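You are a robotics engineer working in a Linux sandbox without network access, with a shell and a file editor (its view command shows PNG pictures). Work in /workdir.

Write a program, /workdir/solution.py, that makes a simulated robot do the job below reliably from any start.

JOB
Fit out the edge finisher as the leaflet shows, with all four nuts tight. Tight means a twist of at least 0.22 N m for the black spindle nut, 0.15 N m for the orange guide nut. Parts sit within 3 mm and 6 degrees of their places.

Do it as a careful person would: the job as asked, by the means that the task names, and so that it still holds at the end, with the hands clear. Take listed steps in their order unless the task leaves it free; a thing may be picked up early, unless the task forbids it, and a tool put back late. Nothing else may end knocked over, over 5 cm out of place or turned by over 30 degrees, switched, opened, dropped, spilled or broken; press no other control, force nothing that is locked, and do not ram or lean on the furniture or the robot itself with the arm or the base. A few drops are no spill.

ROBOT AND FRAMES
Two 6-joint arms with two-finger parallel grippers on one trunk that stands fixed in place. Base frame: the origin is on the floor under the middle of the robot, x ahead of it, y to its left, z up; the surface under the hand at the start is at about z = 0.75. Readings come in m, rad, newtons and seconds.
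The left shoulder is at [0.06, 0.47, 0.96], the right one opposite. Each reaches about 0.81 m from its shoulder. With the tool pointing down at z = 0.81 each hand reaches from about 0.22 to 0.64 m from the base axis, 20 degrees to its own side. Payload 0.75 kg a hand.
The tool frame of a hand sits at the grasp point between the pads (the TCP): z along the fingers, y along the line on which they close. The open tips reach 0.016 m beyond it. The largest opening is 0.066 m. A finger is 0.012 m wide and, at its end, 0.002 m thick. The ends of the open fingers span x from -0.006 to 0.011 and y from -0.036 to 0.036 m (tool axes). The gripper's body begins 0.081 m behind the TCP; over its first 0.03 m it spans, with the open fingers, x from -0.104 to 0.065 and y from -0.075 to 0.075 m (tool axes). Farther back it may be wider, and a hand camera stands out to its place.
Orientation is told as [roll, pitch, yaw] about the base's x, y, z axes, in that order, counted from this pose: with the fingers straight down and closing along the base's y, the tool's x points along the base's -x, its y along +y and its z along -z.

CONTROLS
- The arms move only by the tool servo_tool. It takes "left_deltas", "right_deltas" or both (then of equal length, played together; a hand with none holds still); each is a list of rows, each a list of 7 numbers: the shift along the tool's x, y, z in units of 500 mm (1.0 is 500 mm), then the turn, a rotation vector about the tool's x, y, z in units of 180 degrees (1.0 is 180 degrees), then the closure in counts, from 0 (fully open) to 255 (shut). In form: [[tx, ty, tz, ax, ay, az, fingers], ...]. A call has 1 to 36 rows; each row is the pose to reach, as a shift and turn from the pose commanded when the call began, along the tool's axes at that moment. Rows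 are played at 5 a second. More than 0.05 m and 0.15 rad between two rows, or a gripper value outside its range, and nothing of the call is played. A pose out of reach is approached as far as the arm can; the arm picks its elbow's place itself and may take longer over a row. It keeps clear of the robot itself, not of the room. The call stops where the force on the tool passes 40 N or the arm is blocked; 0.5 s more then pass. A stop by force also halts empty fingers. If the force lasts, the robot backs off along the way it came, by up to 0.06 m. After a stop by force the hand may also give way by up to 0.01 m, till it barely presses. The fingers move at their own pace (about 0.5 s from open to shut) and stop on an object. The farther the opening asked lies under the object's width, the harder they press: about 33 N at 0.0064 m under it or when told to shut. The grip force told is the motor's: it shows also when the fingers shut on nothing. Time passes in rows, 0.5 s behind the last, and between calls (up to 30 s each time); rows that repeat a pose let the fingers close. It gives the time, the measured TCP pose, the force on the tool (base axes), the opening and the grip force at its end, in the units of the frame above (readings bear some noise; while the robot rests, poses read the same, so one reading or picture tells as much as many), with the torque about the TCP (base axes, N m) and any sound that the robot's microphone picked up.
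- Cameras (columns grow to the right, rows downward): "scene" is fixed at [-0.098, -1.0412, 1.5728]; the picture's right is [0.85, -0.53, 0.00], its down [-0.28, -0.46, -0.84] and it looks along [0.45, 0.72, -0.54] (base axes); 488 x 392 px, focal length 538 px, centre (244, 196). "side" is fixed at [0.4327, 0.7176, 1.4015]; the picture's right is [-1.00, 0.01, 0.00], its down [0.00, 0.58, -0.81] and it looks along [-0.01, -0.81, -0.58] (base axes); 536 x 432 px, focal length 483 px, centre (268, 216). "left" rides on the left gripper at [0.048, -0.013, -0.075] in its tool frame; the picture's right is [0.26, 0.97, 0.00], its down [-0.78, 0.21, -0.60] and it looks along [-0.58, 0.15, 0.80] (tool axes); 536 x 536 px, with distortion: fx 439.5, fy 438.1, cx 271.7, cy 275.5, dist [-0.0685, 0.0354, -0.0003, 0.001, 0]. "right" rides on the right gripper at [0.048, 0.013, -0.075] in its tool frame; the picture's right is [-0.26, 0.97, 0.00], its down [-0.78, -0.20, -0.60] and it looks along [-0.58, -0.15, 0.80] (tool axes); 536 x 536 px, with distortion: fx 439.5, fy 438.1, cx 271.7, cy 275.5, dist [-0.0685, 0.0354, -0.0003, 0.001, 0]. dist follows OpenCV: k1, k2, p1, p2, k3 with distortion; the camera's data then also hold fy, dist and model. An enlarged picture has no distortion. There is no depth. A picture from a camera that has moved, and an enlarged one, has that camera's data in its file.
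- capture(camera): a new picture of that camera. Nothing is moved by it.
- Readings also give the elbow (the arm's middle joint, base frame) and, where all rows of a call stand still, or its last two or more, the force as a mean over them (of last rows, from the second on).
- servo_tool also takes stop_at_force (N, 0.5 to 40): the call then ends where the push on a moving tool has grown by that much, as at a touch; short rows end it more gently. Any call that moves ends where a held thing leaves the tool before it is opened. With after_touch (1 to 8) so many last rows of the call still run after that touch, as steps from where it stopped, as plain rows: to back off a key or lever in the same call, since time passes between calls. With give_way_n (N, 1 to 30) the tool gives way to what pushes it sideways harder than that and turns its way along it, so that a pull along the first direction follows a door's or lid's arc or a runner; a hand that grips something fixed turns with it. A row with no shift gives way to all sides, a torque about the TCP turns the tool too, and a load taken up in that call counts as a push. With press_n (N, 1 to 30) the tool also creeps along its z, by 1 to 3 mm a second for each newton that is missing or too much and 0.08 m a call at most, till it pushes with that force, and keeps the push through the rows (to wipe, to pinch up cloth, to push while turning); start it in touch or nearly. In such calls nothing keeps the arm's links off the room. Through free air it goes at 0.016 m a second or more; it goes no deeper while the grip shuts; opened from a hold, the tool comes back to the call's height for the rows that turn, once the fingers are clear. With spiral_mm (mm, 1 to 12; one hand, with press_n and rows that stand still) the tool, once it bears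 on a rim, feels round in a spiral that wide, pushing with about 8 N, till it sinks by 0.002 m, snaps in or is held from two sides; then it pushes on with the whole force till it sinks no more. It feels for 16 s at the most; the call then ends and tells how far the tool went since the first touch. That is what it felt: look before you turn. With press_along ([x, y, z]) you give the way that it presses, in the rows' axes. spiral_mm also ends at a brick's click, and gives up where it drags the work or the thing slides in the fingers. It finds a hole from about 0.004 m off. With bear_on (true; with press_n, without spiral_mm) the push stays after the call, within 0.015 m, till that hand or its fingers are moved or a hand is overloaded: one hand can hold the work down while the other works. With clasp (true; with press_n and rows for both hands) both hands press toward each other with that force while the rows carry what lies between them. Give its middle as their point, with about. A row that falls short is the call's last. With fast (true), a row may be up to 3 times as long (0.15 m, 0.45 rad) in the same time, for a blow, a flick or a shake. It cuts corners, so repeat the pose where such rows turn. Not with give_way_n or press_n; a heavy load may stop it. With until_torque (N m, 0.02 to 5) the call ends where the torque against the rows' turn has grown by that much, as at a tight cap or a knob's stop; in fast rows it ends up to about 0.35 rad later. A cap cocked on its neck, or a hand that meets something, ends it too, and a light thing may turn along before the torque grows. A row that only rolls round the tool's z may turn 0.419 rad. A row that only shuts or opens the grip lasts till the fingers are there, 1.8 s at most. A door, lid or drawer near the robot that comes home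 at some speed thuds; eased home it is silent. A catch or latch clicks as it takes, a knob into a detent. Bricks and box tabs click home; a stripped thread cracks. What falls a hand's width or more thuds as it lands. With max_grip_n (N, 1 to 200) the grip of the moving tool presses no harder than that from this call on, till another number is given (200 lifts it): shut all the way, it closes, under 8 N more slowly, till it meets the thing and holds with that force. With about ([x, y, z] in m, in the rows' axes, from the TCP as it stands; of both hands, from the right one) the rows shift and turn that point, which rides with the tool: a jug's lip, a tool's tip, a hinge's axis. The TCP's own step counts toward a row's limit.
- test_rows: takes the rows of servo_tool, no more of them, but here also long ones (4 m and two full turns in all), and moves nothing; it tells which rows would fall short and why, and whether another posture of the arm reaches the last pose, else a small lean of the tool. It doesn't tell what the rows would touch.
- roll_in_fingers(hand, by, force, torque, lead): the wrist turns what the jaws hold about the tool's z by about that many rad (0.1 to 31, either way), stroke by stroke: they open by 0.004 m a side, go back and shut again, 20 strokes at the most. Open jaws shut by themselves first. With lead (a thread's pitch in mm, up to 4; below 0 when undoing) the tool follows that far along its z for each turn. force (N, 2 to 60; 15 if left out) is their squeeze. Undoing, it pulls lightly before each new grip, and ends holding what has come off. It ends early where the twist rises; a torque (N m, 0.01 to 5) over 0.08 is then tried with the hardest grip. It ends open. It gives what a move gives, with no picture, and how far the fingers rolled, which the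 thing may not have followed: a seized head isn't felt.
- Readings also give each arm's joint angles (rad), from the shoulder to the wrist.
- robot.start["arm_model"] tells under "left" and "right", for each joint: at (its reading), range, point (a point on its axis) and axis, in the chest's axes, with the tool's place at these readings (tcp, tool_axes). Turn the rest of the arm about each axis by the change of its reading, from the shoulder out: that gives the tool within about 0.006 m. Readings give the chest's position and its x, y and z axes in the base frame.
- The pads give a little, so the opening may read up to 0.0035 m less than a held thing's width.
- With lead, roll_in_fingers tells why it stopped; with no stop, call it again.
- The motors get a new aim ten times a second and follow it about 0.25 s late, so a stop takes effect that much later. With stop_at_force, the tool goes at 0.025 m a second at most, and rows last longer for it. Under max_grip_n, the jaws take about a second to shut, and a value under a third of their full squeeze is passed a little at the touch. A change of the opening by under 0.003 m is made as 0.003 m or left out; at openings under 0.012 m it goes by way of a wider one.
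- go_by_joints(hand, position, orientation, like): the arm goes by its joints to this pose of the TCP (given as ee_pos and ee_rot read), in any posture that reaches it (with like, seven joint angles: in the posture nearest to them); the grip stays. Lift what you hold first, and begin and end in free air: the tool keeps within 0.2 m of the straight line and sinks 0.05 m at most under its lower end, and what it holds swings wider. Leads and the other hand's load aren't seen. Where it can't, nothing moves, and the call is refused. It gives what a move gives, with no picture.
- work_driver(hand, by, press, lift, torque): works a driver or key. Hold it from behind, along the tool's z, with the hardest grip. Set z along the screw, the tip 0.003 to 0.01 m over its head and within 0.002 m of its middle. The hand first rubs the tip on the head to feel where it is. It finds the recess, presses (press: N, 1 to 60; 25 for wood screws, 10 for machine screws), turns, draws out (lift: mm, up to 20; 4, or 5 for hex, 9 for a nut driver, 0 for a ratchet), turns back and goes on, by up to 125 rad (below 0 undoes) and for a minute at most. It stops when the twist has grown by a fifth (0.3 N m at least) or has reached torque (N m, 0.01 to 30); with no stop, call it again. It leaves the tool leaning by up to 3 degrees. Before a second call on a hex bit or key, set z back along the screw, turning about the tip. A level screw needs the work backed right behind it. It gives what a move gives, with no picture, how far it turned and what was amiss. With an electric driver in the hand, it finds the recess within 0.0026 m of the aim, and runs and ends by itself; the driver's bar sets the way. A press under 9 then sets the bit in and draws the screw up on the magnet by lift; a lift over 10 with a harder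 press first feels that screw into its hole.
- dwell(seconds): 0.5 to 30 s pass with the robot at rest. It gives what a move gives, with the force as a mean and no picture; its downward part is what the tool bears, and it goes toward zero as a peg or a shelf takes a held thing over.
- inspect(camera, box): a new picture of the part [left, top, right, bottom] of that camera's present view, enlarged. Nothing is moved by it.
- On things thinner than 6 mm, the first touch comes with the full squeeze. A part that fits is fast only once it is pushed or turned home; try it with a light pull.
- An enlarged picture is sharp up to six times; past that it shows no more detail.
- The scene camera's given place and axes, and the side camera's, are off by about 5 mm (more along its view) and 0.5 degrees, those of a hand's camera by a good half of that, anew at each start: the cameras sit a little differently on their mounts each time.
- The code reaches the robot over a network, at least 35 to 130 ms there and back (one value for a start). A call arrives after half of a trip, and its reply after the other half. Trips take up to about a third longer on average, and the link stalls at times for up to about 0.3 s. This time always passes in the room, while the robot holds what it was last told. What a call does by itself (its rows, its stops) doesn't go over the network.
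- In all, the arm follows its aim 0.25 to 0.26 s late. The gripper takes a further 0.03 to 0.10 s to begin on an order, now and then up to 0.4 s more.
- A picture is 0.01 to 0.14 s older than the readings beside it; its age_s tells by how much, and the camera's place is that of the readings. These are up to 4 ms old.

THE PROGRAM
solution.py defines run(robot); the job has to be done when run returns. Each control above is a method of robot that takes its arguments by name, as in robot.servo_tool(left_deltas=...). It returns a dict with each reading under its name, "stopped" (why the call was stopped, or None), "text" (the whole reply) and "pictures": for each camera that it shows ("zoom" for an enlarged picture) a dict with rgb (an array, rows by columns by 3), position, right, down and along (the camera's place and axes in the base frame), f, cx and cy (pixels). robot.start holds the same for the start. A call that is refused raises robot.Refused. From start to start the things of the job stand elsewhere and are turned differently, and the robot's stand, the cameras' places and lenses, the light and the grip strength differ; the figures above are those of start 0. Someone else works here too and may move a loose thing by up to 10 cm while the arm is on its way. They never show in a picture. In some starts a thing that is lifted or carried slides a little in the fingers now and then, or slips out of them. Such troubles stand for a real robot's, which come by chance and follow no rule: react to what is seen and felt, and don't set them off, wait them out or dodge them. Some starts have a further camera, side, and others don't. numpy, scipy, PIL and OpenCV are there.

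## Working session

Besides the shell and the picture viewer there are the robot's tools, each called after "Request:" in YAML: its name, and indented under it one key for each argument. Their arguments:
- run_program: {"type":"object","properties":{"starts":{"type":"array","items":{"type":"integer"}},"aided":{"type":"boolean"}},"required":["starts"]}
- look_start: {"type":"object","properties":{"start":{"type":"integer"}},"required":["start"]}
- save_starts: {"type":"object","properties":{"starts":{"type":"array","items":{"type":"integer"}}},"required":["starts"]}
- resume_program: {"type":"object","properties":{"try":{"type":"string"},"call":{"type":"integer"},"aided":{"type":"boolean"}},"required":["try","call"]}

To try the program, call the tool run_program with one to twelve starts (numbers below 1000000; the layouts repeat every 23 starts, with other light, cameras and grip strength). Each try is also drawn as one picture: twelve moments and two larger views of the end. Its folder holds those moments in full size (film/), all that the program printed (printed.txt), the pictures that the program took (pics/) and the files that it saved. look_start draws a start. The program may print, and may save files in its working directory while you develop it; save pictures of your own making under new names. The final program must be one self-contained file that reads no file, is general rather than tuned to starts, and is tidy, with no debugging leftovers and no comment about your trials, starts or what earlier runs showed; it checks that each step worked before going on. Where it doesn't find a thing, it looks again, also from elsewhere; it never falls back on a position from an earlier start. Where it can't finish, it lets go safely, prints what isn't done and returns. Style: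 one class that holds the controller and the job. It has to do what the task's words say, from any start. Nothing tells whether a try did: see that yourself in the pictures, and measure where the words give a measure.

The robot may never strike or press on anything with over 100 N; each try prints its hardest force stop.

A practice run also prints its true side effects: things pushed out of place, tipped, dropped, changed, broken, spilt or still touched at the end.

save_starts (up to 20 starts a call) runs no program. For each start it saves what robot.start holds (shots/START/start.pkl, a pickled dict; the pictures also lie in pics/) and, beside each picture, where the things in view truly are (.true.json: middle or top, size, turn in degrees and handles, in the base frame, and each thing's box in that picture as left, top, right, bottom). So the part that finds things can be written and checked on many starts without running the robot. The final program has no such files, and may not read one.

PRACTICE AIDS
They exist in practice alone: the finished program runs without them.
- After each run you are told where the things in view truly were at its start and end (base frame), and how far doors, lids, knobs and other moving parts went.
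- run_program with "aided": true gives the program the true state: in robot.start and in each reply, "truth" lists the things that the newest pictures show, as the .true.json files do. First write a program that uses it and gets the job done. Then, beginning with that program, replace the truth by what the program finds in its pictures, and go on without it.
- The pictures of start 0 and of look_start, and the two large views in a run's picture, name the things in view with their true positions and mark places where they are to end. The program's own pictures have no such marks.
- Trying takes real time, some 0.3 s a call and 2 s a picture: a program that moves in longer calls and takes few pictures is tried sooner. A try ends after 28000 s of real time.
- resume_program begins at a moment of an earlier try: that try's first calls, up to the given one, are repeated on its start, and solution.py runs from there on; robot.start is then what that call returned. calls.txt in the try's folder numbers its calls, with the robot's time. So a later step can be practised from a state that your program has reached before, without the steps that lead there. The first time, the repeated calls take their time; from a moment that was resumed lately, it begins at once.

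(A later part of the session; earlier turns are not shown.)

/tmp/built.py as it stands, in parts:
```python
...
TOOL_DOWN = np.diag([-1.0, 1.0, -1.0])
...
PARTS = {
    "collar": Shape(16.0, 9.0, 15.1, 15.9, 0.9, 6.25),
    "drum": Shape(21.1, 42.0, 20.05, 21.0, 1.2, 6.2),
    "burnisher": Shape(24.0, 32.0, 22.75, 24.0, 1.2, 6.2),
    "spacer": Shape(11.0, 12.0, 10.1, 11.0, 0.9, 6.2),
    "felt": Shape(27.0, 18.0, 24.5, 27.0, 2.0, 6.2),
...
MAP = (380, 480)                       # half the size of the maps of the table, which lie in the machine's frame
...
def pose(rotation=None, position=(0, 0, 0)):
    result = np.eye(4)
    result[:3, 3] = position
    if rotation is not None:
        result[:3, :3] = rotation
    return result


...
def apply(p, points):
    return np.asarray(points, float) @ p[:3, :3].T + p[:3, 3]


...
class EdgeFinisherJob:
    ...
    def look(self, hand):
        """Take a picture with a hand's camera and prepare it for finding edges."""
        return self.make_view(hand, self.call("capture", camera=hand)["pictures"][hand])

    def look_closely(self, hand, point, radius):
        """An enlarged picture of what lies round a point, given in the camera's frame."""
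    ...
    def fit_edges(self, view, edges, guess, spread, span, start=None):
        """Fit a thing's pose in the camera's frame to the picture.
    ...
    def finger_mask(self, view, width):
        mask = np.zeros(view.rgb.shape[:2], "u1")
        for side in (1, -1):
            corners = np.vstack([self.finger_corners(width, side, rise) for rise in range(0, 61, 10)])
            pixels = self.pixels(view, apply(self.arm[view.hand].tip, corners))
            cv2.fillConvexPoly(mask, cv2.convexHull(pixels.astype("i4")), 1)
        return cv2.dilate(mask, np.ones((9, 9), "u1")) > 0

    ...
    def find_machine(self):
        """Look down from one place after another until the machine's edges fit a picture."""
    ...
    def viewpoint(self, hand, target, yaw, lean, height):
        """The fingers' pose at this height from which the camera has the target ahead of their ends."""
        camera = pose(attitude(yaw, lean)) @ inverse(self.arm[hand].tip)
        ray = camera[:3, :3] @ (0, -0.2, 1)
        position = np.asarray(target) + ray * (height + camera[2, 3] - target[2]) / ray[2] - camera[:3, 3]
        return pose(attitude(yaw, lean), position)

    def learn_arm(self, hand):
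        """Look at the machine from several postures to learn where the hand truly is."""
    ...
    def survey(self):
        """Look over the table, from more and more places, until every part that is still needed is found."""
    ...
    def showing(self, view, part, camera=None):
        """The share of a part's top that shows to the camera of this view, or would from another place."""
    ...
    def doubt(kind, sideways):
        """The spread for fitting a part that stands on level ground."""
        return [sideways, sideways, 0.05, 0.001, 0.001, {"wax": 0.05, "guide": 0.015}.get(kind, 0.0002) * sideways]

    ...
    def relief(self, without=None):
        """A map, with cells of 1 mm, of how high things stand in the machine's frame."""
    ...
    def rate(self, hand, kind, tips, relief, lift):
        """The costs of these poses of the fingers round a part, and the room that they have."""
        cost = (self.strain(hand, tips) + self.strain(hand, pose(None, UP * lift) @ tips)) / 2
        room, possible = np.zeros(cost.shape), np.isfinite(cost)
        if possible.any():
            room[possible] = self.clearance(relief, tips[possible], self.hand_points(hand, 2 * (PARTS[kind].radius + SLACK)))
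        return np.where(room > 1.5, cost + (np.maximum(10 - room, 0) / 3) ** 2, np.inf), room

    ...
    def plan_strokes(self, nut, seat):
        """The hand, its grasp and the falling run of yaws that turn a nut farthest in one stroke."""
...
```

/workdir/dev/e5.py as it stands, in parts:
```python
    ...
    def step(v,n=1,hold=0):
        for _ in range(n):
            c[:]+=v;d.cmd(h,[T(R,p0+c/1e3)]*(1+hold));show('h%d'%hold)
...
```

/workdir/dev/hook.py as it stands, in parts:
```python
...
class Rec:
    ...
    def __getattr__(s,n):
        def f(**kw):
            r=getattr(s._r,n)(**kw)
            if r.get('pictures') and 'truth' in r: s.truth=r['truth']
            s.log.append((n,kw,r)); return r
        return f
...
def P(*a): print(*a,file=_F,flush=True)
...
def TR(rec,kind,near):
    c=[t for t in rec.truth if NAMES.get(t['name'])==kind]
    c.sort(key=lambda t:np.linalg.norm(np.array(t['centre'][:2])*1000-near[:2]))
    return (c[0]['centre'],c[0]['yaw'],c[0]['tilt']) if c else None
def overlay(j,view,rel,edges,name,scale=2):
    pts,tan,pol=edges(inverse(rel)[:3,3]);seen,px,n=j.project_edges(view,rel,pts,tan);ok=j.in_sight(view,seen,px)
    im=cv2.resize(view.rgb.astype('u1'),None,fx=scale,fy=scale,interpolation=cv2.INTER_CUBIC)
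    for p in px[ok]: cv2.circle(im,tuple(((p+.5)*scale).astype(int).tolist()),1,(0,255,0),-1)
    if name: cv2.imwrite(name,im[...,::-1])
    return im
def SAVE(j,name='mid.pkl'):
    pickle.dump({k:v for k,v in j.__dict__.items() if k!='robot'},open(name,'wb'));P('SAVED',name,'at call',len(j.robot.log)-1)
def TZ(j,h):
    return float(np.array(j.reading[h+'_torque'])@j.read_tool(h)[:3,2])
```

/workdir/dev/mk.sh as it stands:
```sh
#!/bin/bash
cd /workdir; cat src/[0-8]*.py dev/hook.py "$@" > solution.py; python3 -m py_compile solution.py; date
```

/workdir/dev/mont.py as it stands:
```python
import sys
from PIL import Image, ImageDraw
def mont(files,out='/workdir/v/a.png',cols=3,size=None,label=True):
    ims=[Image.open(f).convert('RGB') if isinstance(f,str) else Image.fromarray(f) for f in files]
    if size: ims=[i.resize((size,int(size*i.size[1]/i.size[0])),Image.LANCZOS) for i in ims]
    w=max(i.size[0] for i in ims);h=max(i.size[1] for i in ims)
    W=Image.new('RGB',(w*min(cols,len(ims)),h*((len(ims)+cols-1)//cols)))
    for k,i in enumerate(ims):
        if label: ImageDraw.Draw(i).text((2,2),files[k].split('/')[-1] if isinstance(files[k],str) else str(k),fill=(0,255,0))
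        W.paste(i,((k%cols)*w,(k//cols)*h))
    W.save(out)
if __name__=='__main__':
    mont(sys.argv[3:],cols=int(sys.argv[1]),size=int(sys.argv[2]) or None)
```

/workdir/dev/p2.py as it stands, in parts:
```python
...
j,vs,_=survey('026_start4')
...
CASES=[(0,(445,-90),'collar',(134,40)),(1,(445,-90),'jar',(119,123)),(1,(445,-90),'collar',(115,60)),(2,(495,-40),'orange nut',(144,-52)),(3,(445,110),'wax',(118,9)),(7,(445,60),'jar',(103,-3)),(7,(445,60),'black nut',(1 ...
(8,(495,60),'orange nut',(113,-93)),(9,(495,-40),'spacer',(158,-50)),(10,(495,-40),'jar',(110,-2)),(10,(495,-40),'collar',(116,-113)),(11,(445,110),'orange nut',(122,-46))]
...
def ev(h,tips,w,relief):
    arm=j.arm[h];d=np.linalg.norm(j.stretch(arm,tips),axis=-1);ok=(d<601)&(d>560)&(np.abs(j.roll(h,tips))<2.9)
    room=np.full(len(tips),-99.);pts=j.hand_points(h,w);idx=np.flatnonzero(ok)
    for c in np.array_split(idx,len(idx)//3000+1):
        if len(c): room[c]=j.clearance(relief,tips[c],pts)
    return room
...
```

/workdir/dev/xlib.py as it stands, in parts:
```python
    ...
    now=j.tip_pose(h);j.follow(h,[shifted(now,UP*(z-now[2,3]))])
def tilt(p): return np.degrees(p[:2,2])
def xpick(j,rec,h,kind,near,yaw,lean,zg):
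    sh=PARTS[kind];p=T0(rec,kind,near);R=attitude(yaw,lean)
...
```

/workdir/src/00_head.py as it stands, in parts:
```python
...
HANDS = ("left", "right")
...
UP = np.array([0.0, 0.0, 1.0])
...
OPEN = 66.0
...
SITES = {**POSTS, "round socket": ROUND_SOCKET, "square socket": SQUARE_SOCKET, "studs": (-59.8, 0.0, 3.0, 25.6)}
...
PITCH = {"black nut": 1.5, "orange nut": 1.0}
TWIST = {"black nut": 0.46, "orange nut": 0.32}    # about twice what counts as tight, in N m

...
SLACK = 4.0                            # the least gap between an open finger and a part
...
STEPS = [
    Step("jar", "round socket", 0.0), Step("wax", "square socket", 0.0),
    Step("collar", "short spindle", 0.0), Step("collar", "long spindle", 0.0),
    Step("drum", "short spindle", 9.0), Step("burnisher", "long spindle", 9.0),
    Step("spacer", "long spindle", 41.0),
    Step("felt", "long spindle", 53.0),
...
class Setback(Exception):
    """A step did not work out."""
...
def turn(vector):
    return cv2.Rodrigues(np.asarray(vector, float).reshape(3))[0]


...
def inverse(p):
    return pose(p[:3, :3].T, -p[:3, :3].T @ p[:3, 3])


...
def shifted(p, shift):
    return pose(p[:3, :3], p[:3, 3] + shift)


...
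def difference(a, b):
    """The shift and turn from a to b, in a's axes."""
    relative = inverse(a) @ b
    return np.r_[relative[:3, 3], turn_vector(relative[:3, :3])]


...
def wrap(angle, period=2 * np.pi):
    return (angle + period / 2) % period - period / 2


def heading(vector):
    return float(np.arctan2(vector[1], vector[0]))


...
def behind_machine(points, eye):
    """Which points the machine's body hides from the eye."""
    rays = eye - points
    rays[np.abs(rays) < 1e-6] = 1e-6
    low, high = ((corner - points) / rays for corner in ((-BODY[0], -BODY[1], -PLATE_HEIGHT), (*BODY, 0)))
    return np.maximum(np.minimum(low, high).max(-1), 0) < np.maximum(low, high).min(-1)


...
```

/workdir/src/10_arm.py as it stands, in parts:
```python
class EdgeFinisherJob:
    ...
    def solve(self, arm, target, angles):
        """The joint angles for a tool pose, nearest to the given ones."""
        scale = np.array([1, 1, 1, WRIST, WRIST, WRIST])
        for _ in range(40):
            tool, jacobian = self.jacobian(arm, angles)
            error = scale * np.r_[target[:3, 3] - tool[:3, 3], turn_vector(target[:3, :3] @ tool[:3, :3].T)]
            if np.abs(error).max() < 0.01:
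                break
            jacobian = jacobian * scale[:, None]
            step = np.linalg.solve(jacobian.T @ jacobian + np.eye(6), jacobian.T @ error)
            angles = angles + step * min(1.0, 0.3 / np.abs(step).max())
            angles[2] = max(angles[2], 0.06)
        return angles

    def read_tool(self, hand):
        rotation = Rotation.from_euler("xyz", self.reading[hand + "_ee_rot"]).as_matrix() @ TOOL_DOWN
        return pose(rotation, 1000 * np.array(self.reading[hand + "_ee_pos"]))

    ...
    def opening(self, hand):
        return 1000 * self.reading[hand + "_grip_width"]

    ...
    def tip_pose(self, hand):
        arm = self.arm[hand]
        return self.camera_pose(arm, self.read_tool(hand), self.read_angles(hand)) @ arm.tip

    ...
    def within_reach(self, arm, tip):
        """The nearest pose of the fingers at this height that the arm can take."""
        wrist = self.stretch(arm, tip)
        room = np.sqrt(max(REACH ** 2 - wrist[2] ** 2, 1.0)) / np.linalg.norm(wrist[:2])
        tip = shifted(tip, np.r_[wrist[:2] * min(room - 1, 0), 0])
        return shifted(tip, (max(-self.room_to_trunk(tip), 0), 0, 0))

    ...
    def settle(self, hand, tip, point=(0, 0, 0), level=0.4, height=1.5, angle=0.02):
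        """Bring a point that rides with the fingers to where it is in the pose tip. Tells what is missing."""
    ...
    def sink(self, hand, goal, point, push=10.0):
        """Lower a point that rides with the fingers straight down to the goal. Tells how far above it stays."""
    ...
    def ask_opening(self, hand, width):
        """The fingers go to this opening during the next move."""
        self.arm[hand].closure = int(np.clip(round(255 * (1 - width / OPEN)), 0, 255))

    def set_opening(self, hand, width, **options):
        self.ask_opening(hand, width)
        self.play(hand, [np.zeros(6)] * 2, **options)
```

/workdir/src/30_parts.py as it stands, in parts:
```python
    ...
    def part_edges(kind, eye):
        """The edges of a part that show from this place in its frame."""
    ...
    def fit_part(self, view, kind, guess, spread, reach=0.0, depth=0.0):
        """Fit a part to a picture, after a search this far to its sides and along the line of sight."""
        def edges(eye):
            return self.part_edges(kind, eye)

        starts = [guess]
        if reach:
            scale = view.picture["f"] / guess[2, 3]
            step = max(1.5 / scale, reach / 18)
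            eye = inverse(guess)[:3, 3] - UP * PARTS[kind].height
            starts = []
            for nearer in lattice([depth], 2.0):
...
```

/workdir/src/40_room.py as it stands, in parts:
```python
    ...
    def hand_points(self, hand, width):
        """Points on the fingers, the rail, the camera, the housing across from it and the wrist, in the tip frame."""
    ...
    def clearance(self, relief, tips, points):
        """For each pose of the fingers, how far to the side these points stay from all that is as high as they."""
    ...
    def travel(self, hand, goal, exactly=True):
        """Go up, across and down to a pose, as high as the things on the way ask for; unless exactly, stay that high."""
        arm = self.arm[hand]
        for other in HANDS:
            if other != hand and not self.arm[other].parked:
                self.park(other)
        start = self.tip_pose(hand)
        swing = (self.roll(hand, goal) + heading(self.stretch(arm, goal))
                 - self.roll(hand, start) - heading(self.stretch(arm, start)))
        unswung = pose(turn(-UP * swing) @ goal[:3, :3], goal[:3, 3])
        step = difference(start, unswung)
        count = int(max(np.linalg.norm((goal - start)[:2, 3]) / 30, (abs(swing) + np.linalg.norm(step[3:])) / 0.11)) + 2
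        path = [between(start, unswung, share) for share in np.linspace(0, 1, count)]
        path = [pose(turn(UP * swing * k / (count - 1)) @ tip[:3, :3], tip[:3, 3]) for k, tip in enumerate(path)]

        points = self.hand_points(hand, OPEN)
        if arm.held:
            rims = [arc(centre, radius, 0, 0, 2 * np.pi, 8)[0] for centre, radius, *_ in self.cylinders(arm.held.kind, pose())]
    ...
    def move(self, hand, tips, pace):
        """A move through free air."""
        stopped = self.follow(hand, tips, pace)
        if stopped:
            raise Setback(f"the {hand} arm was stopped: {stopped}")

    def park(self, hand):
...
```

```bash
cd /workdir && cat > dev/p4.py <<'E'
__name__='x'
exec(open('/workdir/dev/p2.py').read())
def rots2(tilts,heads,rolls):
    T,H,Q=[a.ravel() for a in np.meshgrid(tilts,heads,rolls,indexing='ij')]
    R=(Rotation.from_euler('z',H[:,None])*Rotation.from_euler('y',-T[:,None])*Rotation.from_euler('z',Q[:,None])).as_matrix()@TOOL_DOWN
    return R,np.c_[H,T,Q]
for n,m,kind,p in CASES:
    j.machine=pose(None,(*m,802));j.loose=[];j.clutter[:]=-52;j.clutter[MAP[0]+185:]=(np.minimum(10*np.ceil(.21*np.arange(1,MAP[0]-183)),270)-52)[:,None]
    sh=PARTS[kind];relief=j.relief();c=apply(j.machine,(*p,-52));h='left' if c[1]>0 else 'right';out=[];s=j.arm[h].side
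    for rolls in ([0],np.radians(np.arange(-180,180,15))):
      R,A=rots2(np.arange(0,1.,.03),np.radians(np.arange(-100,100,6)),rolls)
      for d in ((0,0,sh.height),(sh.radius-4,0,sh.height),(3,-s*(sh.radius+6),min(sh.height-3.5,15))):
        tips=np.tile(np.eye(4),(len(R),1,1));tips[:,:3,:3]=R
        tips[:,:3,3]=c+d+(4.9*R[:,:,0]*np.sign(R[:,2:,0])+2.2*R[:,:,1]*np.sign(R[:,2:,1]))
        room=ev(h,tips,0,relief);k=room.argmax()
        out.append('%.1f %s'%(room[k],A[k].round(2).tolist()))
    print(n,kind,p,out)
E
time python3 dev/p4.py
```

```text
0 collar (134, 40) ['15.4 [1.29, 0.48, 0.0]', '20.0 [0.56, 0.42, 0.0]', '8.7 [1.19, 0.51, 0.0]', '18.9 [1.08, 0.39, -0.52]', '20.0 [0.56, 0.39, -0.79]', '14.9 [1.08, 0.48, -0.52]']
1 jar (119, 123) ['20.0 [-0.91, 0.36, 0.0]', '20.0 [-0.7, 0.39, 0.0]', '12.1 [-1.54, 0.75, 0.0]', '20.0 [-0.8, 0.33, -2.62]', '20.0 [-1.01, 0.39, -3.14]', '16.1 [-1.54, 0.69, -1.83]']
1 collar (115, 60) ['3.1 [1.71, 0.72, 0.0]', '8.9 [1.29, 0.48, 0.0]', '1.8 [1.61, 0.75, 0.0]', '5.9 [1.61, 0.6, -2.88]', '13.9 [1.29, 0.48, -0.79]', '3.7 [1.4, 0.57, -1.05]']
2 orange nut (144, -52) ['15.1 [1.19, 0.6, 0.0]', '9.8 [0.24, 0.54, 0.0]', '3.6 [0.24, 0.57, 0.0]', '20.0 [0.66, 0.48, -0.52]', '20.0 [0.56, 0.51, -0.52]', '19.4 [0.87, 0.6, -0.79]']
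3 wax (118, 9) ['20.0 [-1.12, 0.12, 0.0]', '20.0 [-1.12, 0.15, 0.0]', '18.5 [-1.54, 0.24, 0.0]', '20.0 [-1.54, 0.09, -1.57]', '20.0 [-1.43, 0.12, -1.57]', '18.5 [-1.54, 0.24, -3.14]']
7 jar (103, -3) ['11.5 [-1.33, 0.33, 0.0]', '20.0 [-0.91, 0.27, 0.0]', '1.1 [-1.75, 0.81, 0.0]', '13.5 [-1.54, 0.36, 1.57]', '20.0 [-1.12, 0.27, 2.88]', '5.5 [-1.75, 0.72, 1.05]']
7 black nut (130, -87) ['15.1 [1.29, 0.51, 0.0]', '19.4 [1.19, 0.51, 0.0]', '7.7 [1.29, 0.63, 0.0]', '20.0 [1.19, 0.45, 1.83]', '20.0 [0.56, 0.45, -0.79]', '19.7 [1.4, 0.69, 1.83]']
8 orange nut (113, -93) ['0.1 [1.5, 0.99, 0.0]', '5.9 [1.4, 0.87, 0.0]', '-2.6 [1.4, 0.9, 0.0]', '2.3 [1.5, 0.96, 0.26]', '7.9 [1.4, 0.87, 1.83]', '-2.6 [1.19, 0.69, 1.83]']
9 spacer (158, -50) ['11.4 [0.24, 0.57, 0.0]', '6.6 [0.98, 0.63, 0.0]', '-0.2 [1.08, 0.78, 0.0]', '20.0 [0.45, 0.54, -0.52]', '16.0 [0.24, 0.6, -0.26]', '19.0 [0.56, 0.6, -0.52]']
10 jar (110, -2) ['9.0 [0.24, 0.54, 0.0]', '14.6 [0.77, 0.54, 0.0]', '-3.4 [0.77, 0.63, 0.0]', '16.5 [1.19, 0.57, -1.05]', '20.0 [0.56, 0.54, -0.52]', '-2.3 [0.87, 0.57, -0.52]']
10 collar (116, -113) ['10.4 [1.5, 0.96, 0.0]', '17.3 [1.4, 0.45, 0.0]', '8.9 [1.61, 0.66, 0.0]', '15.1 [1.71, 0.96, 0.79]', '20.0 [1.29, 0.36, 1.83]', '10.7 [1.61, 0.63, 2.09]']
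11 orange nut (122, -46) ['15.1 [-1.64, 0.48, 0.0]', '20.0 [-1.33, 0.42, 0.0]', '12.1 [-1.33, 0.42, 0.0]', '17.1 [-1.54, 0.42, -0.26]', '20.0 [-0.7, 0.3, 1.05]', '15.6 [-1.43, 0.48, 0.79]']
real	0m22.659s
user	0m21.065s
sys	0m1.722s
```

```bash
cd /workdir && python3 - <<'E'
p='src/30_parts.py';s=open(p).read()
s=s.replace('''        def edges(eye):
            return self.part_edges(kind, eye)

        starts = [guess]
''','''        def edges(eye):
            points, tangents, polarity = self.part_edges(kind, eye)
            shows = ~behind_machine(apply(place, points) + 2 * UP, apply(place, eye))
            return points[shows], tangents[shows], polarity[shows]

        place, starts = inverse(self.machine) @ view.camera @ guess, [guess]
        if len(edges(inverse(guess)[:3, 3])[0]) < 20:
            return SimpleNamespace(pose=guess, support=0.0, share=0.0)
''')
open(p,'w').write(s)
p='src/10_arm.py';s=open(p).read()
s=s.replace("max(angles[2], 0.06)","max(angles[2], 0.25)")
open(p,'w').write(s)
p='src/00_head.py';s=open(p).read()
s=s.replace('''def heading(vector):''','''def levelled(p, z):
    """The same place and heading, upright and at this height."""
    return pose(turn(UP * heading(p[:, 0])), (p[0, 3], p[1, 3], z))


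def heading(vector):''')
s=s.replace('''TWIST = {''','''TIGHTENING_GRIP = 24.0                 # N; the fingers slip before a thread can strip
TWIST = {''')
open(p,'w').write(s)
p='src/40_room.py';s=open(p).read()
s=s.replace('''        start = self.tip_pose(hand)
        swing =''','''        start = self.tip_pose(hand)
        if np.linalg.norm((goal - start)[:2, 3]) < 10 and np.linalg.norm(difference(start, goal)[3:]) < 0.08:
            return self.move(hand, [goal], 15)
        swing =''')
open(p,'w').write(s)
E
cat > src/50_hands.py <<'E'

    # -------------------------------------------------------------------------------------- handling

    def measure(self, hand, kind, guess, spread, reach, depth=0.0):
        """Fit a part, at about this pose in the world, in a close picture. Tells its pose and how well it fits."""
        shape = PARTS[kind]
        guess = self.arm[hand].tip @ inverse(self.tip_pose(hand)) @ guess
        if kind == "guide":
            view = self.look(hand)
        else:
            view = self.look_closely(hand, apply(guess, UP * 0.7 * shape.height), 1.2 * shape.radius + 0.3 * shape.height + reach)
        fit = self.fit_part(view, kind, guess, spread, reach, depth)
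        return view.camera @ fit.pose, fit.share

    def lookout(self, hand, part, grasp):
        """Go to where the hand's camera has a part's top in view, if possible straight above this grasp."""
        arm, picture = self.arm[hand], self.robot.start["pictures"][hand]
        width = OPEN * (1 - arm.closure / 255)
        view = SimpleNamespace(picture=picture, rgb=picture["rgb"], hand=hand)
        view.blocked = self.finger_mask(view, width)
        near = self.machine @ part.place @ grasp
        top = apply(self.machine @ part.place, UP * PARTS[part.kind].height)
        ahead = heading(top - arm.shoulder)
        above = [shifted(near, UP * (top[2] + rise - near[2, 3])) for rise in (15, 30, 50, 80)]
        aside = [self.viewpoint(hand, top, ahead + swing, lean, top[2] + rise)
                 for rise in (50, 100, 160) for lean in (0, 0.25, 0.5) for swing in np.arange(-2.1, 2.2, 0.35)]
        best, relief = (-np.inf, None), self.relief()
        for tips, detour in ((above, 0), (aside, 0.15)):
            tips = np.array([self.within_reach(arm, tip) for tip in tips])
            for tip in tips[self.clearance(relief, tips, self.hand_points(hand, width)) > 4]:
                camera = tip @ inverse(arm.tip)
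                shows = self.showing(view, part, camera) * (2.5 if part.kind == "guide" else 1)
                score = min(shows, 0.7) - np.linalg.norm(camera[:3, 3] - top) / 1500 - detour
                best = max(best, (score, tip), key=lambda pair: pair[0])
            if best[0] > 0.45:
                break
        if best[1] is None:
            raise Setback(f"the {part.kind} cannot be looked at")
        self.travel(hand, best[1])
        self.call("dwell", seconds=0.5)

    def locate(self, hand, part, grasp):
        """Look closely at a loose part and correct its place. Tells by how much."""
        self.lookout(hand, part, grasp)
        found, share = self.measure(hand, part.kind, self.machine @ part.place, self.doubt(part.kind, 4), 7)
        if share < 0.42:
            raise Setback(f"the {part.kind} is no longer where it was")
        before, part.place = part.place, levelled(inverse(self.machine) @ found, part.place[2, 3])
        return np.linalg.norm((part.place - before)[:2, 3])

    def lower_round(self, hand, part, grasp):
        """Bring the open fingers down round a part."""
        tip = self.machine @ part.place @ grasp
        above = shifted(tip, UP * max(PARTS[part.kind].height - grasp[2, 3] + 7, 12))
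        self.travel(hand, above)
        self.settle(hand, above, level=0.8, height=3, angle=0.015)
        if above[2, 3] > tip[2, 3] + 14:
            self.move(hand, [shifted(tip, UP * 8)], 5)
        if self.sink(hand, tip[:3, 3], (0, 0, 0)) > 2:
            raise Setback(f"the fingers do not get down round the {part.kind}")
        self.settle(hand, tip, level=0.6, height=1.0, angle=0.05)

    def rise(self, hand, by):
        self.move(hand, [shifted(self.tip_pose(hand), UP * by)], 8)

    def grips(self, hand, kind):
        return -5 < self.opening(hand) - 2 * PARTS[kind].radius < 2.5

    def pick_up(self, hand, part, grasp):
        arm = self.arm[hand]
        self.lower_round(hand, part, grasp)
        self.set_opening(hand, 0, max_grip_n=200)
        if not self.grips(hand, part.kind):
            self.set_opening(hand, 2 * (PARTS[part.kind].radius + SLACK))
            raise Setback(f"the fingers missed the {part.kind}")
        arm.held = SimpleNamespace(kind=part.kind, pose=inverse(self.tip_pose(hand)) @ self.machine @ part.place)
        self.loose = [other for other in self.loose if other is not part]
        self.rise(hand, 25)
        self.check_hold(hand)

    def check_hold(self, hand):
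        """Make sure that the hand still has its part, and see how that sits in the fingers."""
        held = self.arm[hand].held
        if not self.grips(hand, held.kind):
            raise Setback(f"the {held.kind} slipped out of the fingers")
        for reach, tilt in ((3, 0.02), (8, 0.1)):
            found, share = self.measure(hand, held.kind, self.tip_pose(hand) @ held.pose,
                                        [reach, reach, reach, 0.02, tilt, self.doubt(held.kind, 1)[5]], reach, reach - 1)
            if share > 0.45:
                held.pose = inverse(self.tip_pose(hand)) @ found
                return
        raise Setback(f"it does not show how the {held.kind} sits in the fingers")

    def held_place(self, hand):
        return inverse(self.machine) @ self.tip_pose(hand) @ self.arm[hand].held.pose

    def let_go(self, hand, width):
        """Open the fingers. Tells the part as it stands then."""
        arm = self.arm[hand]
        part = SimpleNamespace(kind=arm.held.kind, place=self.held_place(hand))
        self.set_opening(hand, width)
        arm.held = None
        return part

    def set_down(self, way):
        """Put the held part on the table."""
        hand, held = way.hand, self.arm[way.hand].held
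        goal = self.machine @ way.place
        self.travel(hand, shifted(goal, UP * 20) @ inverse(held.pose))
        self.check_hold(hand)
        self.settle(hand, shifted(goal, UP * 8) @ inverse(held.pose), held.pose[:3, 3], level=2, height=2)
        self.sink(hand, goal[:3, 3] - UP, held.pose[:3, 3], push=7)
        part = self.let_go(hand, way.width)
        part.place = levelled(part.place, way.place[2, 3])
        self.loose.append(part)
        self.rise(hand, PARTS[part.kind].height - way.grasp[2, 3] + 15)

    def sight_machine(self, hand):
        """The machine's pose as it shows from where the hand is now."""
        view = self.look(hand)
        fit = self.fit_edges(view, self.machine_edges, inverse(view.camera) @ self.machine, [0.5] * 3 + [0.001] * 3, 9)
        return view.camera @ fit.pose if fit.share > 0.5 and fit.support > 30 else self.machine

    def insert(self, way, step):
        """Lower the held part onto its post or into its socket, and let it go there."""
        hand, held = way.hand, self.arm[way.hand].held
        top = SITES[step.site][3]
        self.travel(hand, self.machine @ levelled(way.place, top + 13) @ inverse(held.pose))
        for miss in ((0, 0), (0, 0), (1.5, 0), (-1.5, 0), (0, 1.5), (0, -1.5)):
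            self.settle(hand, self.machine @ levelled(way.place, top + 8) @ inverse(held.pose), held.pose[:3, 3], level=1, height=2)
            self.check_hold(hand)
            mouth = self.sight_machine(hand) @ levelled(way.place, top) @ pose(None, (*miss, 0))
            self.settle(hand, shifted(mouth, UP * 3) @ inverse(held.pose), held.pose[:3, 3], level=0.3, height=1)
            if 7 - self.sink(hand, mouth[:3, 3] - UP * 7, held.pose[:3, 3]) > (1.8 if step.kind in PITCH else 4):
                break
            self.rise(hand, 8)
        else:
            raise Setback(f"the {step.kind} does not go on the {step.site}")
        if step.kind in PITCH:
            self.start_thread(hand)
        else:
            low = shifted(mouth, UP * (way.place[2, 3] + 1.5 - top)) @ inverse(held.pose)
            self.follow(hand, [low], pace=6, free=False)
        part = self.let_go(hand, way.width)
        part.place = pose(part.place[:3, :3], way.place[:3, 3])
        part.place = levelled(part.place if step.kind in PITCH else way.place, way.place[2, 3] if step.kind in PITCH else step.seat)
        self.fitted.append(part)
        self.rise(hand, PARTS[part.kind].height - way.grasp[2, 3] + 12)
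        return part

    def gauge(self, hand, part):
        """How far above its place a part on the machine stands, or None if it does not show there."""
        found, share = self.measure(hand, part.kind, self.machine @ part.place, [1, 1, 3, 0.005, 0.005, self.doubt(part.kind, 1)[5]], 3, 4)
        offset = (inverse(self.machine) @ found - part.place)[:3, 3]
        return offset[2] if share > 0.42 and np.linalg.norm(offset[:2]) < 3 else None

    # ------------------------------------------------------------------------------------------ nuts

    def round_nut(self, place, grasp, yaws, lead=0.0):
        """The poses of the fingers as they go round a nut's axis, sinking by lead for each turn."""
        return np.array([self.machine @ pose(turn(UP * yaw), place[:3, 3] + UP * lead * (yaw - yaws[0]) / (2 * np.pi)) @ grasp
                         for yaw in yaws])

    def start_thread(self, hand):
        """Give the held nut its first turn, with a light push."""
        held, place = self.arm[hand].held, self.held_place(hand)
        tips = self.round_nut(shifted(place, -2 * UP), inverse(held.pose), heading(place[:, 0]) - np.arange(0.1, 2.4, 0.1))
        count = np.r_[np.isfinite(self.rate(hand, held.kind, tips, self.relief(), 0)[0]), False].argmin()
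        if count:
            self.follow(hand, tips[:count], free=False, until_torque=0.2)

    def nut_yaw(self, way):
        """How far the fingers have gone round the nut."""
        middle = way.yaws.mean()
        return middle + wrap(heading((inverse(self.machine) @ self.tip_pose(way.hand) @ inverse(way.grasp))[:, 0]) - middle)

    def grip_nut(self, way, nut, seat, force):
        """Open the fingers, take them back round the nut, see how high it stands and grip it again."""
        hand = way.hand
        self.set_opening(hand, 2 * PARTS[nut.kind].radius + 12)
        back = self.round_nut(nut.place, way.grasp, np.r_[way.yaws[way.yaws > self.nut_yaw(way)][::-1], way.yaws[0]])
        self.move(hand, back, 40)
        self.settle(hand, back[-1], level=0.7, height=1.5, angle=0.03)
        above = self.gauge(hand, nut)
        if above is None:
            raise Setback(f"the {nut.kind} does not show on its thread")
        height = nut.place[2, 3] + above
        nut.place[2, 3] = max(nut.place[2, 3] + 0.6 * above, seat)
        self.set_opening(hand, 0, max_grip_n=force)
        if not self.grips(hand, nut.kind):
            raise Setback(f"the fingers missed the {nut.kind}")
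        return height - seat

    def tighten(self, step):
        """Run the nut down stroke by stroke with a light grip, then pull it tight."""
        nut, pitch = self.fitted[-1], PITCH[step.kind]
        way = self.plan_strokes(nut, step.seat)
        self.ask_opening(way.hand, 2 * PARTS[nut.kind].radius + 12)
        self.lower_round(way.hand, SimpleNamespace(kind=nut.kind, place=pose(turn(UP * way.yaws[0]), nut.place[:3, 3])), way.grasp)
        turned, idle = 0.0, 0.0
        while turned < 2 * np.pi * ((SITES[step.site][3] - step.seat) / pitch + 2):
            gap = self.grip_nut(way, nut, step.seat, 12)
            stopped = self.follow(way.hand, self.round_nut(nut.place, way.grasp, way.yaws, pitch), free=False, until_torque=0.1)
            stroke = way.yaws[0] - self.nut_yaw(way)
            turned += max(stroke, 0.5)
            idle = idle + stroke if gap < 0.5 else 0.0
            nut.place[2, 3] = max(nut.place[2, 3] - pitch * stroke / (2 * np.pi), step.seat)
            if nut.place[2, 3] < step.seat + 1.5 and (stopped or idle > 5) and self.pull_tight(way, nut, step.seat):
                self.set_opening(way.hand, 2 * PARTS[nut.kind].radius + 12)
                self.rise(way.hand, 30)
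                return
        raise Setback(f"the {step.kind} on the {step.site} does not get tight")

    def pull_tight(self, way, nut, seat):
        """Turn on by small steps with a firm grip. Tells whether the twist has shown the nut tight."""
        self.grip_nut(way, nut, seat, TIGHTENING_GRIP)
        tight, resisted = 0, 0
        for count, tip in enumerate(self.round_nut(nut.place, way.grasp, np.arange(way.yaws[0], way.yaws[-1], -0.03))):
            self.follow(way.hand, [tip], free=False)
            twist = -np.dot(self.reading[way.hand + "_torque"], self.read_tool(way.hand)[:3, 2])
            tight += twist > TWIST[nut.kind]
            resisted += twist > 0.4 * TWIST[nut.kind]
            if tight >= 3 or count > 15 + 10 * resisted:
                break
        return tight >= 3
E
cat > src/60_job.py <<'E'

    # ------------------------------------------------------------------------------------------- job

    def fit(self, step):
        """Bring the next part to its place, by way of the table if one grasp will not do."""
        for _ in range(6):
            plan = self.plan(step)
            hand, grasp = plan.source.hand, plan.source.grasp
            plan.part.place = plan.source.place
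            self.ask_opening(hand, plan.source.width)
            if self.locate(hand, plan.part, grasp) > 3:
                continue
            self.pick_up(hand, plan.part, grasp)
            if not plan.final:
                self.set_down(plan.goal)
                continue
            part = self.insert(plan.goal, step)
            if step.kind not in PITCH:
                self.lookout(hand, part, grasp)
                above = self.gauge(hand, part)
                if above is None or above > 2.5:
                    raise Setback(f"the {step.kind} does not sit at its place on the {step.site}")
            return
        raise Setback(f"the {step.kind} does not get to the {step.site}")

    def get_ready(self):
        for hand in HANDS:
            self.park(hand)
        self.find_machine()
        for hand in HANDS:
            self.learn_arm(hand)
        self.survey()
E
cat >> dev/hook.py <<'E'
def trace(j):
    """log the main calls"""
    C=EdgeFinisherJob
    def wrapm(name,after):
        f=getattr(C,name)
        def g(s,*a,**k):
            n=len(s.robot.log);r=f(s,*a,**k);after(s,r,len(s.robot.log)-n,*a,**k);return r
        setattr(C,name,g)
    lean=lambda g:np.arctan2(g[0,2],-g[2,2])
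    N=lambda s:'#%d'%(len(s.robot.log)-1)
    wrapm('plan',lambda s,p,n,st:P(N(s),'PLAN',st.kind,st.site,p.source.hand,'lean %.2f z %.1f'%(lean(p.source.grasp),p.source.grasp[2,3]),'from',p.source.place[:2,3].round(),'yaw %.2f w %.0f c %.1f'%(heading(p.source.place[:,0]),p.source.width,p.source.cost),'to',p.goal.place[:3,3].round(),'yaw %.2f c %.1f'%(heading(p.goal.place[:,0]),p.goal.cost),'' if p.final else 'RELAY'))
    wrapm('plan_strokes',lambda s,w,n,*a:P(N(s),'STROKES',w.hand,'lean %.1f'%lean(w.grasp),w.yaws[[0,-1]]))
    fp=C.fit_part
    def fit_part(s,view,kind,guess,*a):
        f=fp(s,view,kind,guess,*a);s.lastfit=(view,f);return f
    C.fit_part=fit_part
    def meas(s,r,n,h,kind,guess,*a):
        import sys
        who=sys._getframe(2).f_code.co_name;d=difference(guess,r[0]);view,f=s.lastfit;s.lastfit=None
        m=inverse(s.machine)@r[0]
        P(N(s),'  ',who,'d',d[:3].round(1),np.degrees(d[3:]).round(1),'share %.2f'%r[1],'at',m[:3,3].round(1),'tilt',tilt(m).round(1),'w %.1f'%s.opening(h),TR(s.robot,kind,r[0][:3,3]) if s.robot.truth else '')
        if PICS: overlay(s,view,f.pose,lambda e:s.part_edges(kind,e),'o_%04d.jpg'%(len(s.robot.log)-1),1)
    wrapm('measure',meas)
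    wrapm('sight_machine',lambda s,m,n,h:P(N(s),'   sight',(apply(m,s.held_place(h)[:3,3])-apply(s.machine,s.held_place(h)[:3,3])).round(2),np.degrees(difference(s.machine,m)[3:]).round(2)))
    F=lambda s,h:np.round(s.reading[h+'_ft_force']).tolist()
    wrapm('sink',lambda s,r,n,h,*a,**k:P(N(s),'   sink left %.1f in %d'%(r,n),'F',F(s,h),s.held_place(h)[:3,3].round(1) if s.arm[h].held else ''))
    wrapm('settle',lambda s,r,n,h,*a,**k:(n>9 or VERB) and P(N(s),'   settle',r.round(1),'in',n))
    lg=C.let_go
    def let_go(s,h,w):
        P(N(s),'   let go at',s.held_place(h)[:3,3].round(1),'tilt',tilt(s.held_place(h)).round(1),'F',F(s,h));return lg(s,h,w)
    C.let_go=let_go
    cl=C.call
    def call(s,name,**k):
        r=cl(s,name,**k)
        if r.get('stopped') or r.get('sound'): P(N(s),'   !!',r.get('stopped'),r.get('sound'))
        if name=='servo_tool':
            for h in HANDS:
                if np.linalg.norm(r[h+'_ft_force'])>27: P(N(s),'   !! force',h,r[h+'_ft_force'])
        return r
    C.call=call
    fo=C.follow
    def follow(s,h,*a,**k):
        import sys
        who=sys._getframe(1).f_code.co_name;r=fo(s,h,*a,**k)
        if who in('pull_tight','tighten','start_thread'): P(N(s),'     ',who,'Tz %.2f'%TZ(s,h),'T',s.reading[h+'_torque'],'F',F(s,h),'yaw %.2f'%heading(-s.tip_pose(h)[:,0]),'w %.1f'%s.opening(h))
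        return r
    C.follow=follow
    wrapm('take_stock',lambda s,r,n,v:P(N(s),'STOCK missing',r,'weakest',[(p.kind,round(float(p.score),2)) for p in sorted(s.loose,key=lambda p:p.score)[:3]]))
PICS=True;VERB=False
E
cat > dev/x10.py <<'E'
def experiment(j,rec):
    trace(j);j.get_ready();SAVE(j)
    for st in STEPS:
        j.fit(st)
        if st.kind in PITCH: j.tighten(st)
        SAVE(j,'mid%d.pkl'%len(j.fitted))
E
dev/mk.sh dev/x10.py
```

```text
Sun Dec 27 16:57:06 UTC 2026
```

Request:
run_program:
  starts: [4]
  aided: true

```text
start 4: the program ran to its end; ended at 169 s after 98 calls; force stops 0; side effects: none; picture: runs/028_start4/film.png
truly, at the start (base frame, m): steel collar middle [0.292, 0.232, 0.754], turned 123.0 degrees; sanding drum middle [0.537, 0.274, 0.771], turned -158.0 degrees; steel collar middle [0.222, 0.315, 0.754], turned -121.0 degrees; steel collar middle [0.339, -0.15, 0.754], turned -97.0 degrees; grooved burnisher middle [0.336, 0.019, 0.766], turned 171.0 degrees; brass spacer middle [0.415, -0.317, 0.756], turned -12.0 degrees; felt buff middle [0.698, -0.209, 0.759], turned -83.0 degrees; steel collar middle [0.494, -0.183, 0.754], turned -91.0 degrees; strap guide middle [0.256, -0.13, 0.756], turned 92.0 degrees; beeswax stick middle [0.617, -0.217, 0.777], turned -55.0 degrees; little gum jar middle [0.344, 0.161, 0.77], turned 165.0 degrees; black spindle nut middle [0.327, 0.358, 0.758], turned 0.0 degrees; orange guide nut middle [0.355, 0.227, 0.758], turned -11.0 degrees; black spindle nut middle [0.336, -0.271, 0.758], turned 46.0 degrees; orange guide nut middle [0.309, -0.072, 0.758], turned 13.0 degrees; leaflet middle [0.736, 0.085, 0.883], turned -89.0 degrees
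truly, at the end (base frame, m): steel collar middle [0.292, 0.232, 0.754], turned 123.0 degrees; sanding drum middle [0.537, 0.274, 0.771], turned -158.0 degrees; steel collar middle [0.222, 0.315, 0.754], turned -121.0 degrees; steel collar middle [0.339, -0.15, 0.754], turned -97.0 degrees; grooved burnisher middle [0.336, 0.019, 0.766], turned 171.0 degrees; brass spacer middle [0.415, -0.317, 0.756], turned -12.0 degrees; felt buff middle [0.698, -0.209, 0.759], turned -83.0 degrees; steel collar middle [0.494, -0.183, 0.754], turned -91.0 degrees; strap guide middle [0.256, -0.13, 0.756], turned 92.0 degrees; beeswax stick middle [0.617, -0.217, 0.777], turned -55.0 degrees; little gum jar middle [0.344, 0.161, 0.77], turned 165.0 degrees; black spindle nut middle [0.327, 0.358, 0.758], turned 0.0 degrees; orange guide nut middle [0.355, 0.227, 0.758], turned -11.0 degrees; black spindle nut middle [0.336, -0.271, 0.758], turned 46.0 degrees; orange guide nut middle [0.309, -0.072, 0.758], turned 13.0 degrees; scrap tray middle [0.395, -0.433, 0.763], turned -90.0 degrees
```

```bash
cd /workdir; cut -c1-220 runs/028_start4/o.txt
```

```text
#93 STOCK missing [] weakest [('burnisher', 2.18), ('jar', 2.46), ('felt', 2.46)]
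SAVED mid.pkl at call 93
#93 PLAN jar round socket left lean 0.00 z 21.0 from [-100.  151.] yaw -0.87 w 51 c 0.0 to [ 58. 103.   0.] yaw -0.52 c 0.2 
Traceback (most recent call last):
  File "solution.py", line 1541, in run
    try: experiment(job,rec)
         ~~~~~~~~~~^^^^^^^^^
  File "solution.py", line 1624, in experiment
    j.fit(st)
    ~~~~~^^^^
  File "solution.py", line 1497, in fit
    if self.locate(hand, plan.part, grasp) > 3:
       ~~~~~~~~~~~^^^^^^^^^^^^^^^^^^^^^^^^
  File "solution.py", line 1306, in locate
    found, share = self.measure(hand, part.kind, self.machine @ part.place, self.doubt(part.kind, 4), 7)
                   ~~~~~~~~~~~~^^^^^^^^^^^^^^^^^^^^^^^^^^^^^^^^^^^^^^^^^^^^^^^^^^^^^^^^^^^^^^^^^^^^^^^^^
  File "solution.py", line 1578, in g
    n=len(s.robot.log);r=f(s,*a,**k);after(s,r,len(s.robot.log)-n,*a,**k);return r
                                     ~~~~~^^^^^^^^^^^^^^^^^^^^^^^^^^^^^^^
  File "solution.py", line 1592, in meas
    P(N(s),'  ',who,'d',d[:3].round(1),np.degrees(d[3:]).round(1),'share %.2f'%r[1],'at',m[:3,3].round(1),'tilt',tilt(m).round(1),'w %.1f'%s.opening(h),TR(s.robot,kind,r[0][:3,3]) if s.robot.truth else '')
                                                                                                                 ^^^^
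NameError: name 'tilt' is not defined
```

```bash
cd /workdir && df -h . | tail -1; du -sh runs; python3 - <<'E'
s=open('dev/hook.py').read()
s=s.replace("def trace(j):","def tilt(p): return np.degrees(p[:2,2])\ndef trace(j):")
s=s.replace("""            s.log.append((n,kw,r)); return r""","""            s.log.append((n,kw,{k:v for k,v in r.items() if k not in ('pictures','truth')})); return r""")
s=s.replace("""        if PICS: overlay(""","""        if PICS: pickle.dump((view.picture,view.hand,view.camera,s.opening(h),s.machine,kind,inverse(view.camera)@guess,a,f.pose),open('m_%04d.pkl'%(len(s.robot.log)-1),'wb'))
        if PICS: overlay(""")
open('dev/hook.py','w').write(s)
E
cat > dev/x10.py <<'E'
RESUME='/workdir/runs/028_start4/mid.pkl';RESUME0='/workdir/runs/028_start4/log.pkl'
def experiment(j,rec):
    trace(j)
    if not RESUME: j.get_ready();SAVE(j)
    for st in STEPS[len(j.fitted):]:
        j.fit(st)
        if st.kind in PITCH: j.tighten(st)
        SAVE(j,'mid%d.pkl'%len(j.fitted))
E
dev/mk.sh dev/x10.py
```

```text
/dev/vda        252G  3.6G   78G   5% /
2.0G	runs
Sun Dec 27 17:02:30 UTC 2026
```

Request:
resume_program:
  try: "028_start4"
  call: 93
  aided: true

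```text
start 4: the program ran to its end; ended at 256 s after 106 calls; force stops 0; side effects: none; picture: runs/029_start4/film.png
truly, at the start (base frame, m): steel collar middle [0.292, 0.232, 0.754], turned 123.0 degrees; sanding drum middle [0.537, 0.274, 0.771], turned -158.0 degrees; steel collar middle [0.222, 0.315, 0.754], turned -121.0 degrees; steel collar middle [0.339, -0.15, 0.754], turned -97.0 degrees; grooved burnisher middle [0.336, 0.019, 0.766], turned 171.0 degrees; brass spacer middle [0.415, -0.317, 0.756], turned -12.0 degrees; felt buff middle [0.698, -0.209, 0.759], turned -83.0 degrees; steel collar middle [0.494, -0.183, 0.754], turned -91.0 degrees; strap guide middle [0.256, -0.13, 0.756], turned 92.0 degrees; beeswax stick middle [0.617, -0.217, 0.777], turned -55.0 degrees; little gum jar middle [0.344, 0.161, 0.77], turned 165.0 degrees; black spindle nut middle [0.327, 0.358, 0.758], turned 0.0 degrees; orange guide nut middle [0.355, 0.227, 0.758], turned -11.0 degrees; black spindle nut middle [0.336, -0.271, 0.758], turned 46.0 degrees; orange guide nut middle [0.309, -0.072, 0.758], turned 13.0 degrees; leaflet middle [0.736, 0.085, 0.883], turned -89.0 degrees
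truly, at the end (base frame, m): steel collar middle [0.292, 0.232, 0.754], turned 123.0 degrees; sanding drum middle [0.537, 0.274, 0.771], turned -158.0 degrees; steel collar middle [0.222, 0.315, 0.754], turned -121.0 degrees; steel collar middle [0.339, -0.15, 0.754], turned -97.0 degrees; grooved burnisher middle [0.336, 0.019, 0.766], turned 171.0 degrees; brass spacer middle [0.415, -0.317, 0.756], turned -12.0 degrees; felt buff middle [0.698, -0.209, 0.759], turned -83.0 degrees; steel collar middle [0.494, -0.183, 0.754], turned -91.0 degrees; strap guide middle [0.256, -0.13, 0.756], turned 92.0 degrees; beeswax stick middle [0.506, -0.096, 0.829], turned -90.0 degrees; little gum jar middle [0.503, 0.114, 0.822], turned -175.0 degrees; black spindle nut middle [0.327, 0.358, 0.758], turned 0.0 degrees; orange guide nut middle [0.355, 0.227, 0.758], turned -11.0 degrees; black spindle nut middle [0.336, -0.271, 0.758], turned 46.0 degrees; orange guide nut middle [0.309, -0.072, 0.758], turned 13.0 degrees; leaflet middle [0.736, 0.085, 0.883], turned -89.0 degrees
```

```bash
cd /workdir; cut -c1-220 runs/029_start4/o.txt | head -150
```

```text
#0 PLAN jar round socket left lean 0.00 z 21.0 from [-100.  151.] yaw -0.87 w 51 c 0.0 to [ 58. 103.   0.] yaw -0.52 c 0.2 
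#5    locate d [-1.2 -1.   0.2] [-0.  -0.1  0. ] share 0.48 at [-101.6  151.2  -51.8] tilt [-0.   0.1] w 51.0 ([0.344, 0.161, 0.77], 165.0, 0)
#13    sink left -2.0 in 1 F [-4.0, 4.0, 2.0] 
#25    check_hold d [ 0.8 -0.6  1.3] [-0.1 -0.9 -0. ] share 0.71 at [-103.9  152.4  -30.5] tilt [0.1 0.1] w 32.5 ([0.342, 0.162, 0.79], 165.0, 1)
#30    check_hold d [-0.3  0.4 -0.4] [-0.1  0.1  0. ] share 0.70 at [ 58.1 103.   21.9] tilt [ 0.3 -0.1] w 32.5 ([0.503, 0.113, 0.843], -175.0, 1)
#31    sight [-0.49  0.16 -0.45] [-0.03  0.01  0.07]
#47    sink left -1.0 in 10 F [13.0, -10.0, -1.0] [ 57.3 103.9   5. ]
#48    let go at [ 57.6 103.8   5.5] tilt [-0.4  0.4] F [-9.0, 7.0, 1.0]
#53    gauge d [-1.9  0.3  1.5] [ 0.   0.3 -0.1] share 0.65 at [ 56.7 104.2   1.5] tilt [ 0.2 -0.1] w 51.5 ([0.503, 0.114, 0.822], -175.0, 0)
SAVED mid1.pkl at call 53
#53 PLAN wax square socket right lean 0.20 z 29.7 from [ 172. -227.] yaw 0.59 w 38 c 0.9 to [  60. -106.    0.] yaw -0.00 c 0.7 
#59    locate d [-0.4  0.6 -0. ] [0.1 0.1 2.6] share 0.62 at [ 171.4 -227.   -52. ] tilt [ 0.1 -0. ] w 38.0 ([0.617, -0.217, 0.777], -55.0, 0)
#78    sink left -1.8 in 14 F [4.0, 0.0, -1.0] 
#87    check_hold d [-0.5  0.   1.2] [-0.  -0.8 -0.2] share 0.74 at [ 169.3 -229.   -32.9] tilt [-0.1 -0.1] w 18.9 ([0.616, -0.218, 0.796], -55.0, 1)
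#92    check_hold d [-0.1  0.1 -0.1] [-0.  -0.7 -0.3] share 0.67 at [  60.3 -106.    24.1] tilt [-0.9  0.2] w 18.9 ([0.506, -0.096, 0.852], -91.0, 1)
#93    sight [-0.28  0.06 -0.16] [ 0.01 -0.   -0.01]
#100    sink left 0.5 in 5 F [3.0, 4.0, 2.0] [  59.7 -106.5    9.3]
#101    let go at [  60.  -106.     1.2] tilt [0.  0.1] F [1.0, 1.0, 13.0]
#106    gauge d [-0.8 -0.3  2.9] [ 0. -1. -0.] share 0.70 at [  59.3 -106.3    2.9] tilt [-1. -0.] w 37.8 ([0.506, -0.096, 0.829], -90.0, 0)
Traceback (most recent call last):
  File "solution.py", line 1541, in run
    try: experiment(job,rec)
         ~~~~~~~~~~^^^^^^^^^
  File "solution.py", line 1628, in experiment
    j.fit(st)
    ~~~~~^^^^
  File "solution.py", line 1508, in fit
    raise Setback(f"the {step.kind} does not sit at its place on the {step.site}")
<run_path>.Setback: the wax does not sit at its place on the square socket
```

```bash
cd /workdir && ls runs/029_start4/ | head -40; python3 dev/mont.py 4 420 runs/029_start4/o_*.jpg; cat dev/shape.py
```

```text
calls.txt
film
film.png
log.pkl
m_0005.pkl
m_0025.pkl
m_0030.pkl
m_0053.pkl
m_0059.pkl
m_0087.pkl
m_0092.pkl
m_0106.pkl
mid1.pkl
o.txt
o_0005.jpg
o_0025.jpg
o_0030.jpg
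o_0053.jpg
o_0059.jpg
o_0087.jpg
o_0092.jpg
o_0106.jpg
pics
printed.txt
solution.py
state.pkl
from off import *
import off
def tune(j,k,data,fields=('radius','face','rim','drop','mouth'),rounds=3,tilt=.002):
    # data: list of (view, relative pose)
    def score(upd=False):
        tot=0
        for d in data:
            f=j.fit_edges(d[0],lambda e:j.part_edges(k,e),d[2],[3,3,3,tilt,tilt,.02 if k in('wax','guide') else .001],3,d[1])
            pts,tan,pol=j.part_edges(k,inverse(f.pose)[:3,3]);seen,px,n=j.project_edges(d[0],f.pose,pts,tan);u=j.in_sight(d[0],seen,px)
            if u.sum()<8: continue
            o,s=j.scan(d[0],px[u],n[u],pol[u],4);tot+=(s*np.exp(-.5*(o/1.2)**2)).max(1).mean()
            if upd: d[1]=f.pose
        return tot/len(data)
    for d in data: d.append(d[1])
    best=score(True)
    for step in (.2,.1,.05)[:rounds]:
        for rep in range(2):
            for fl in fields:
                if not getattr(PARTS[k],fl): continue
                for sg in (1,-1):
                    while True:
                        old=PARTS[k];PARTS[k]=old._replace(**{fl:round(getattr(old,fl)+sg*step,2)});s=score()
                        if s>best+1e-4: best=score(True)
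                        else: PARTS[k]=old;break
    print(k,tuple(PARTS[k]),'%.3f'%best,'z',np.array([(d[0].camera@d[1])[2,3]-750 for d in data]))
```

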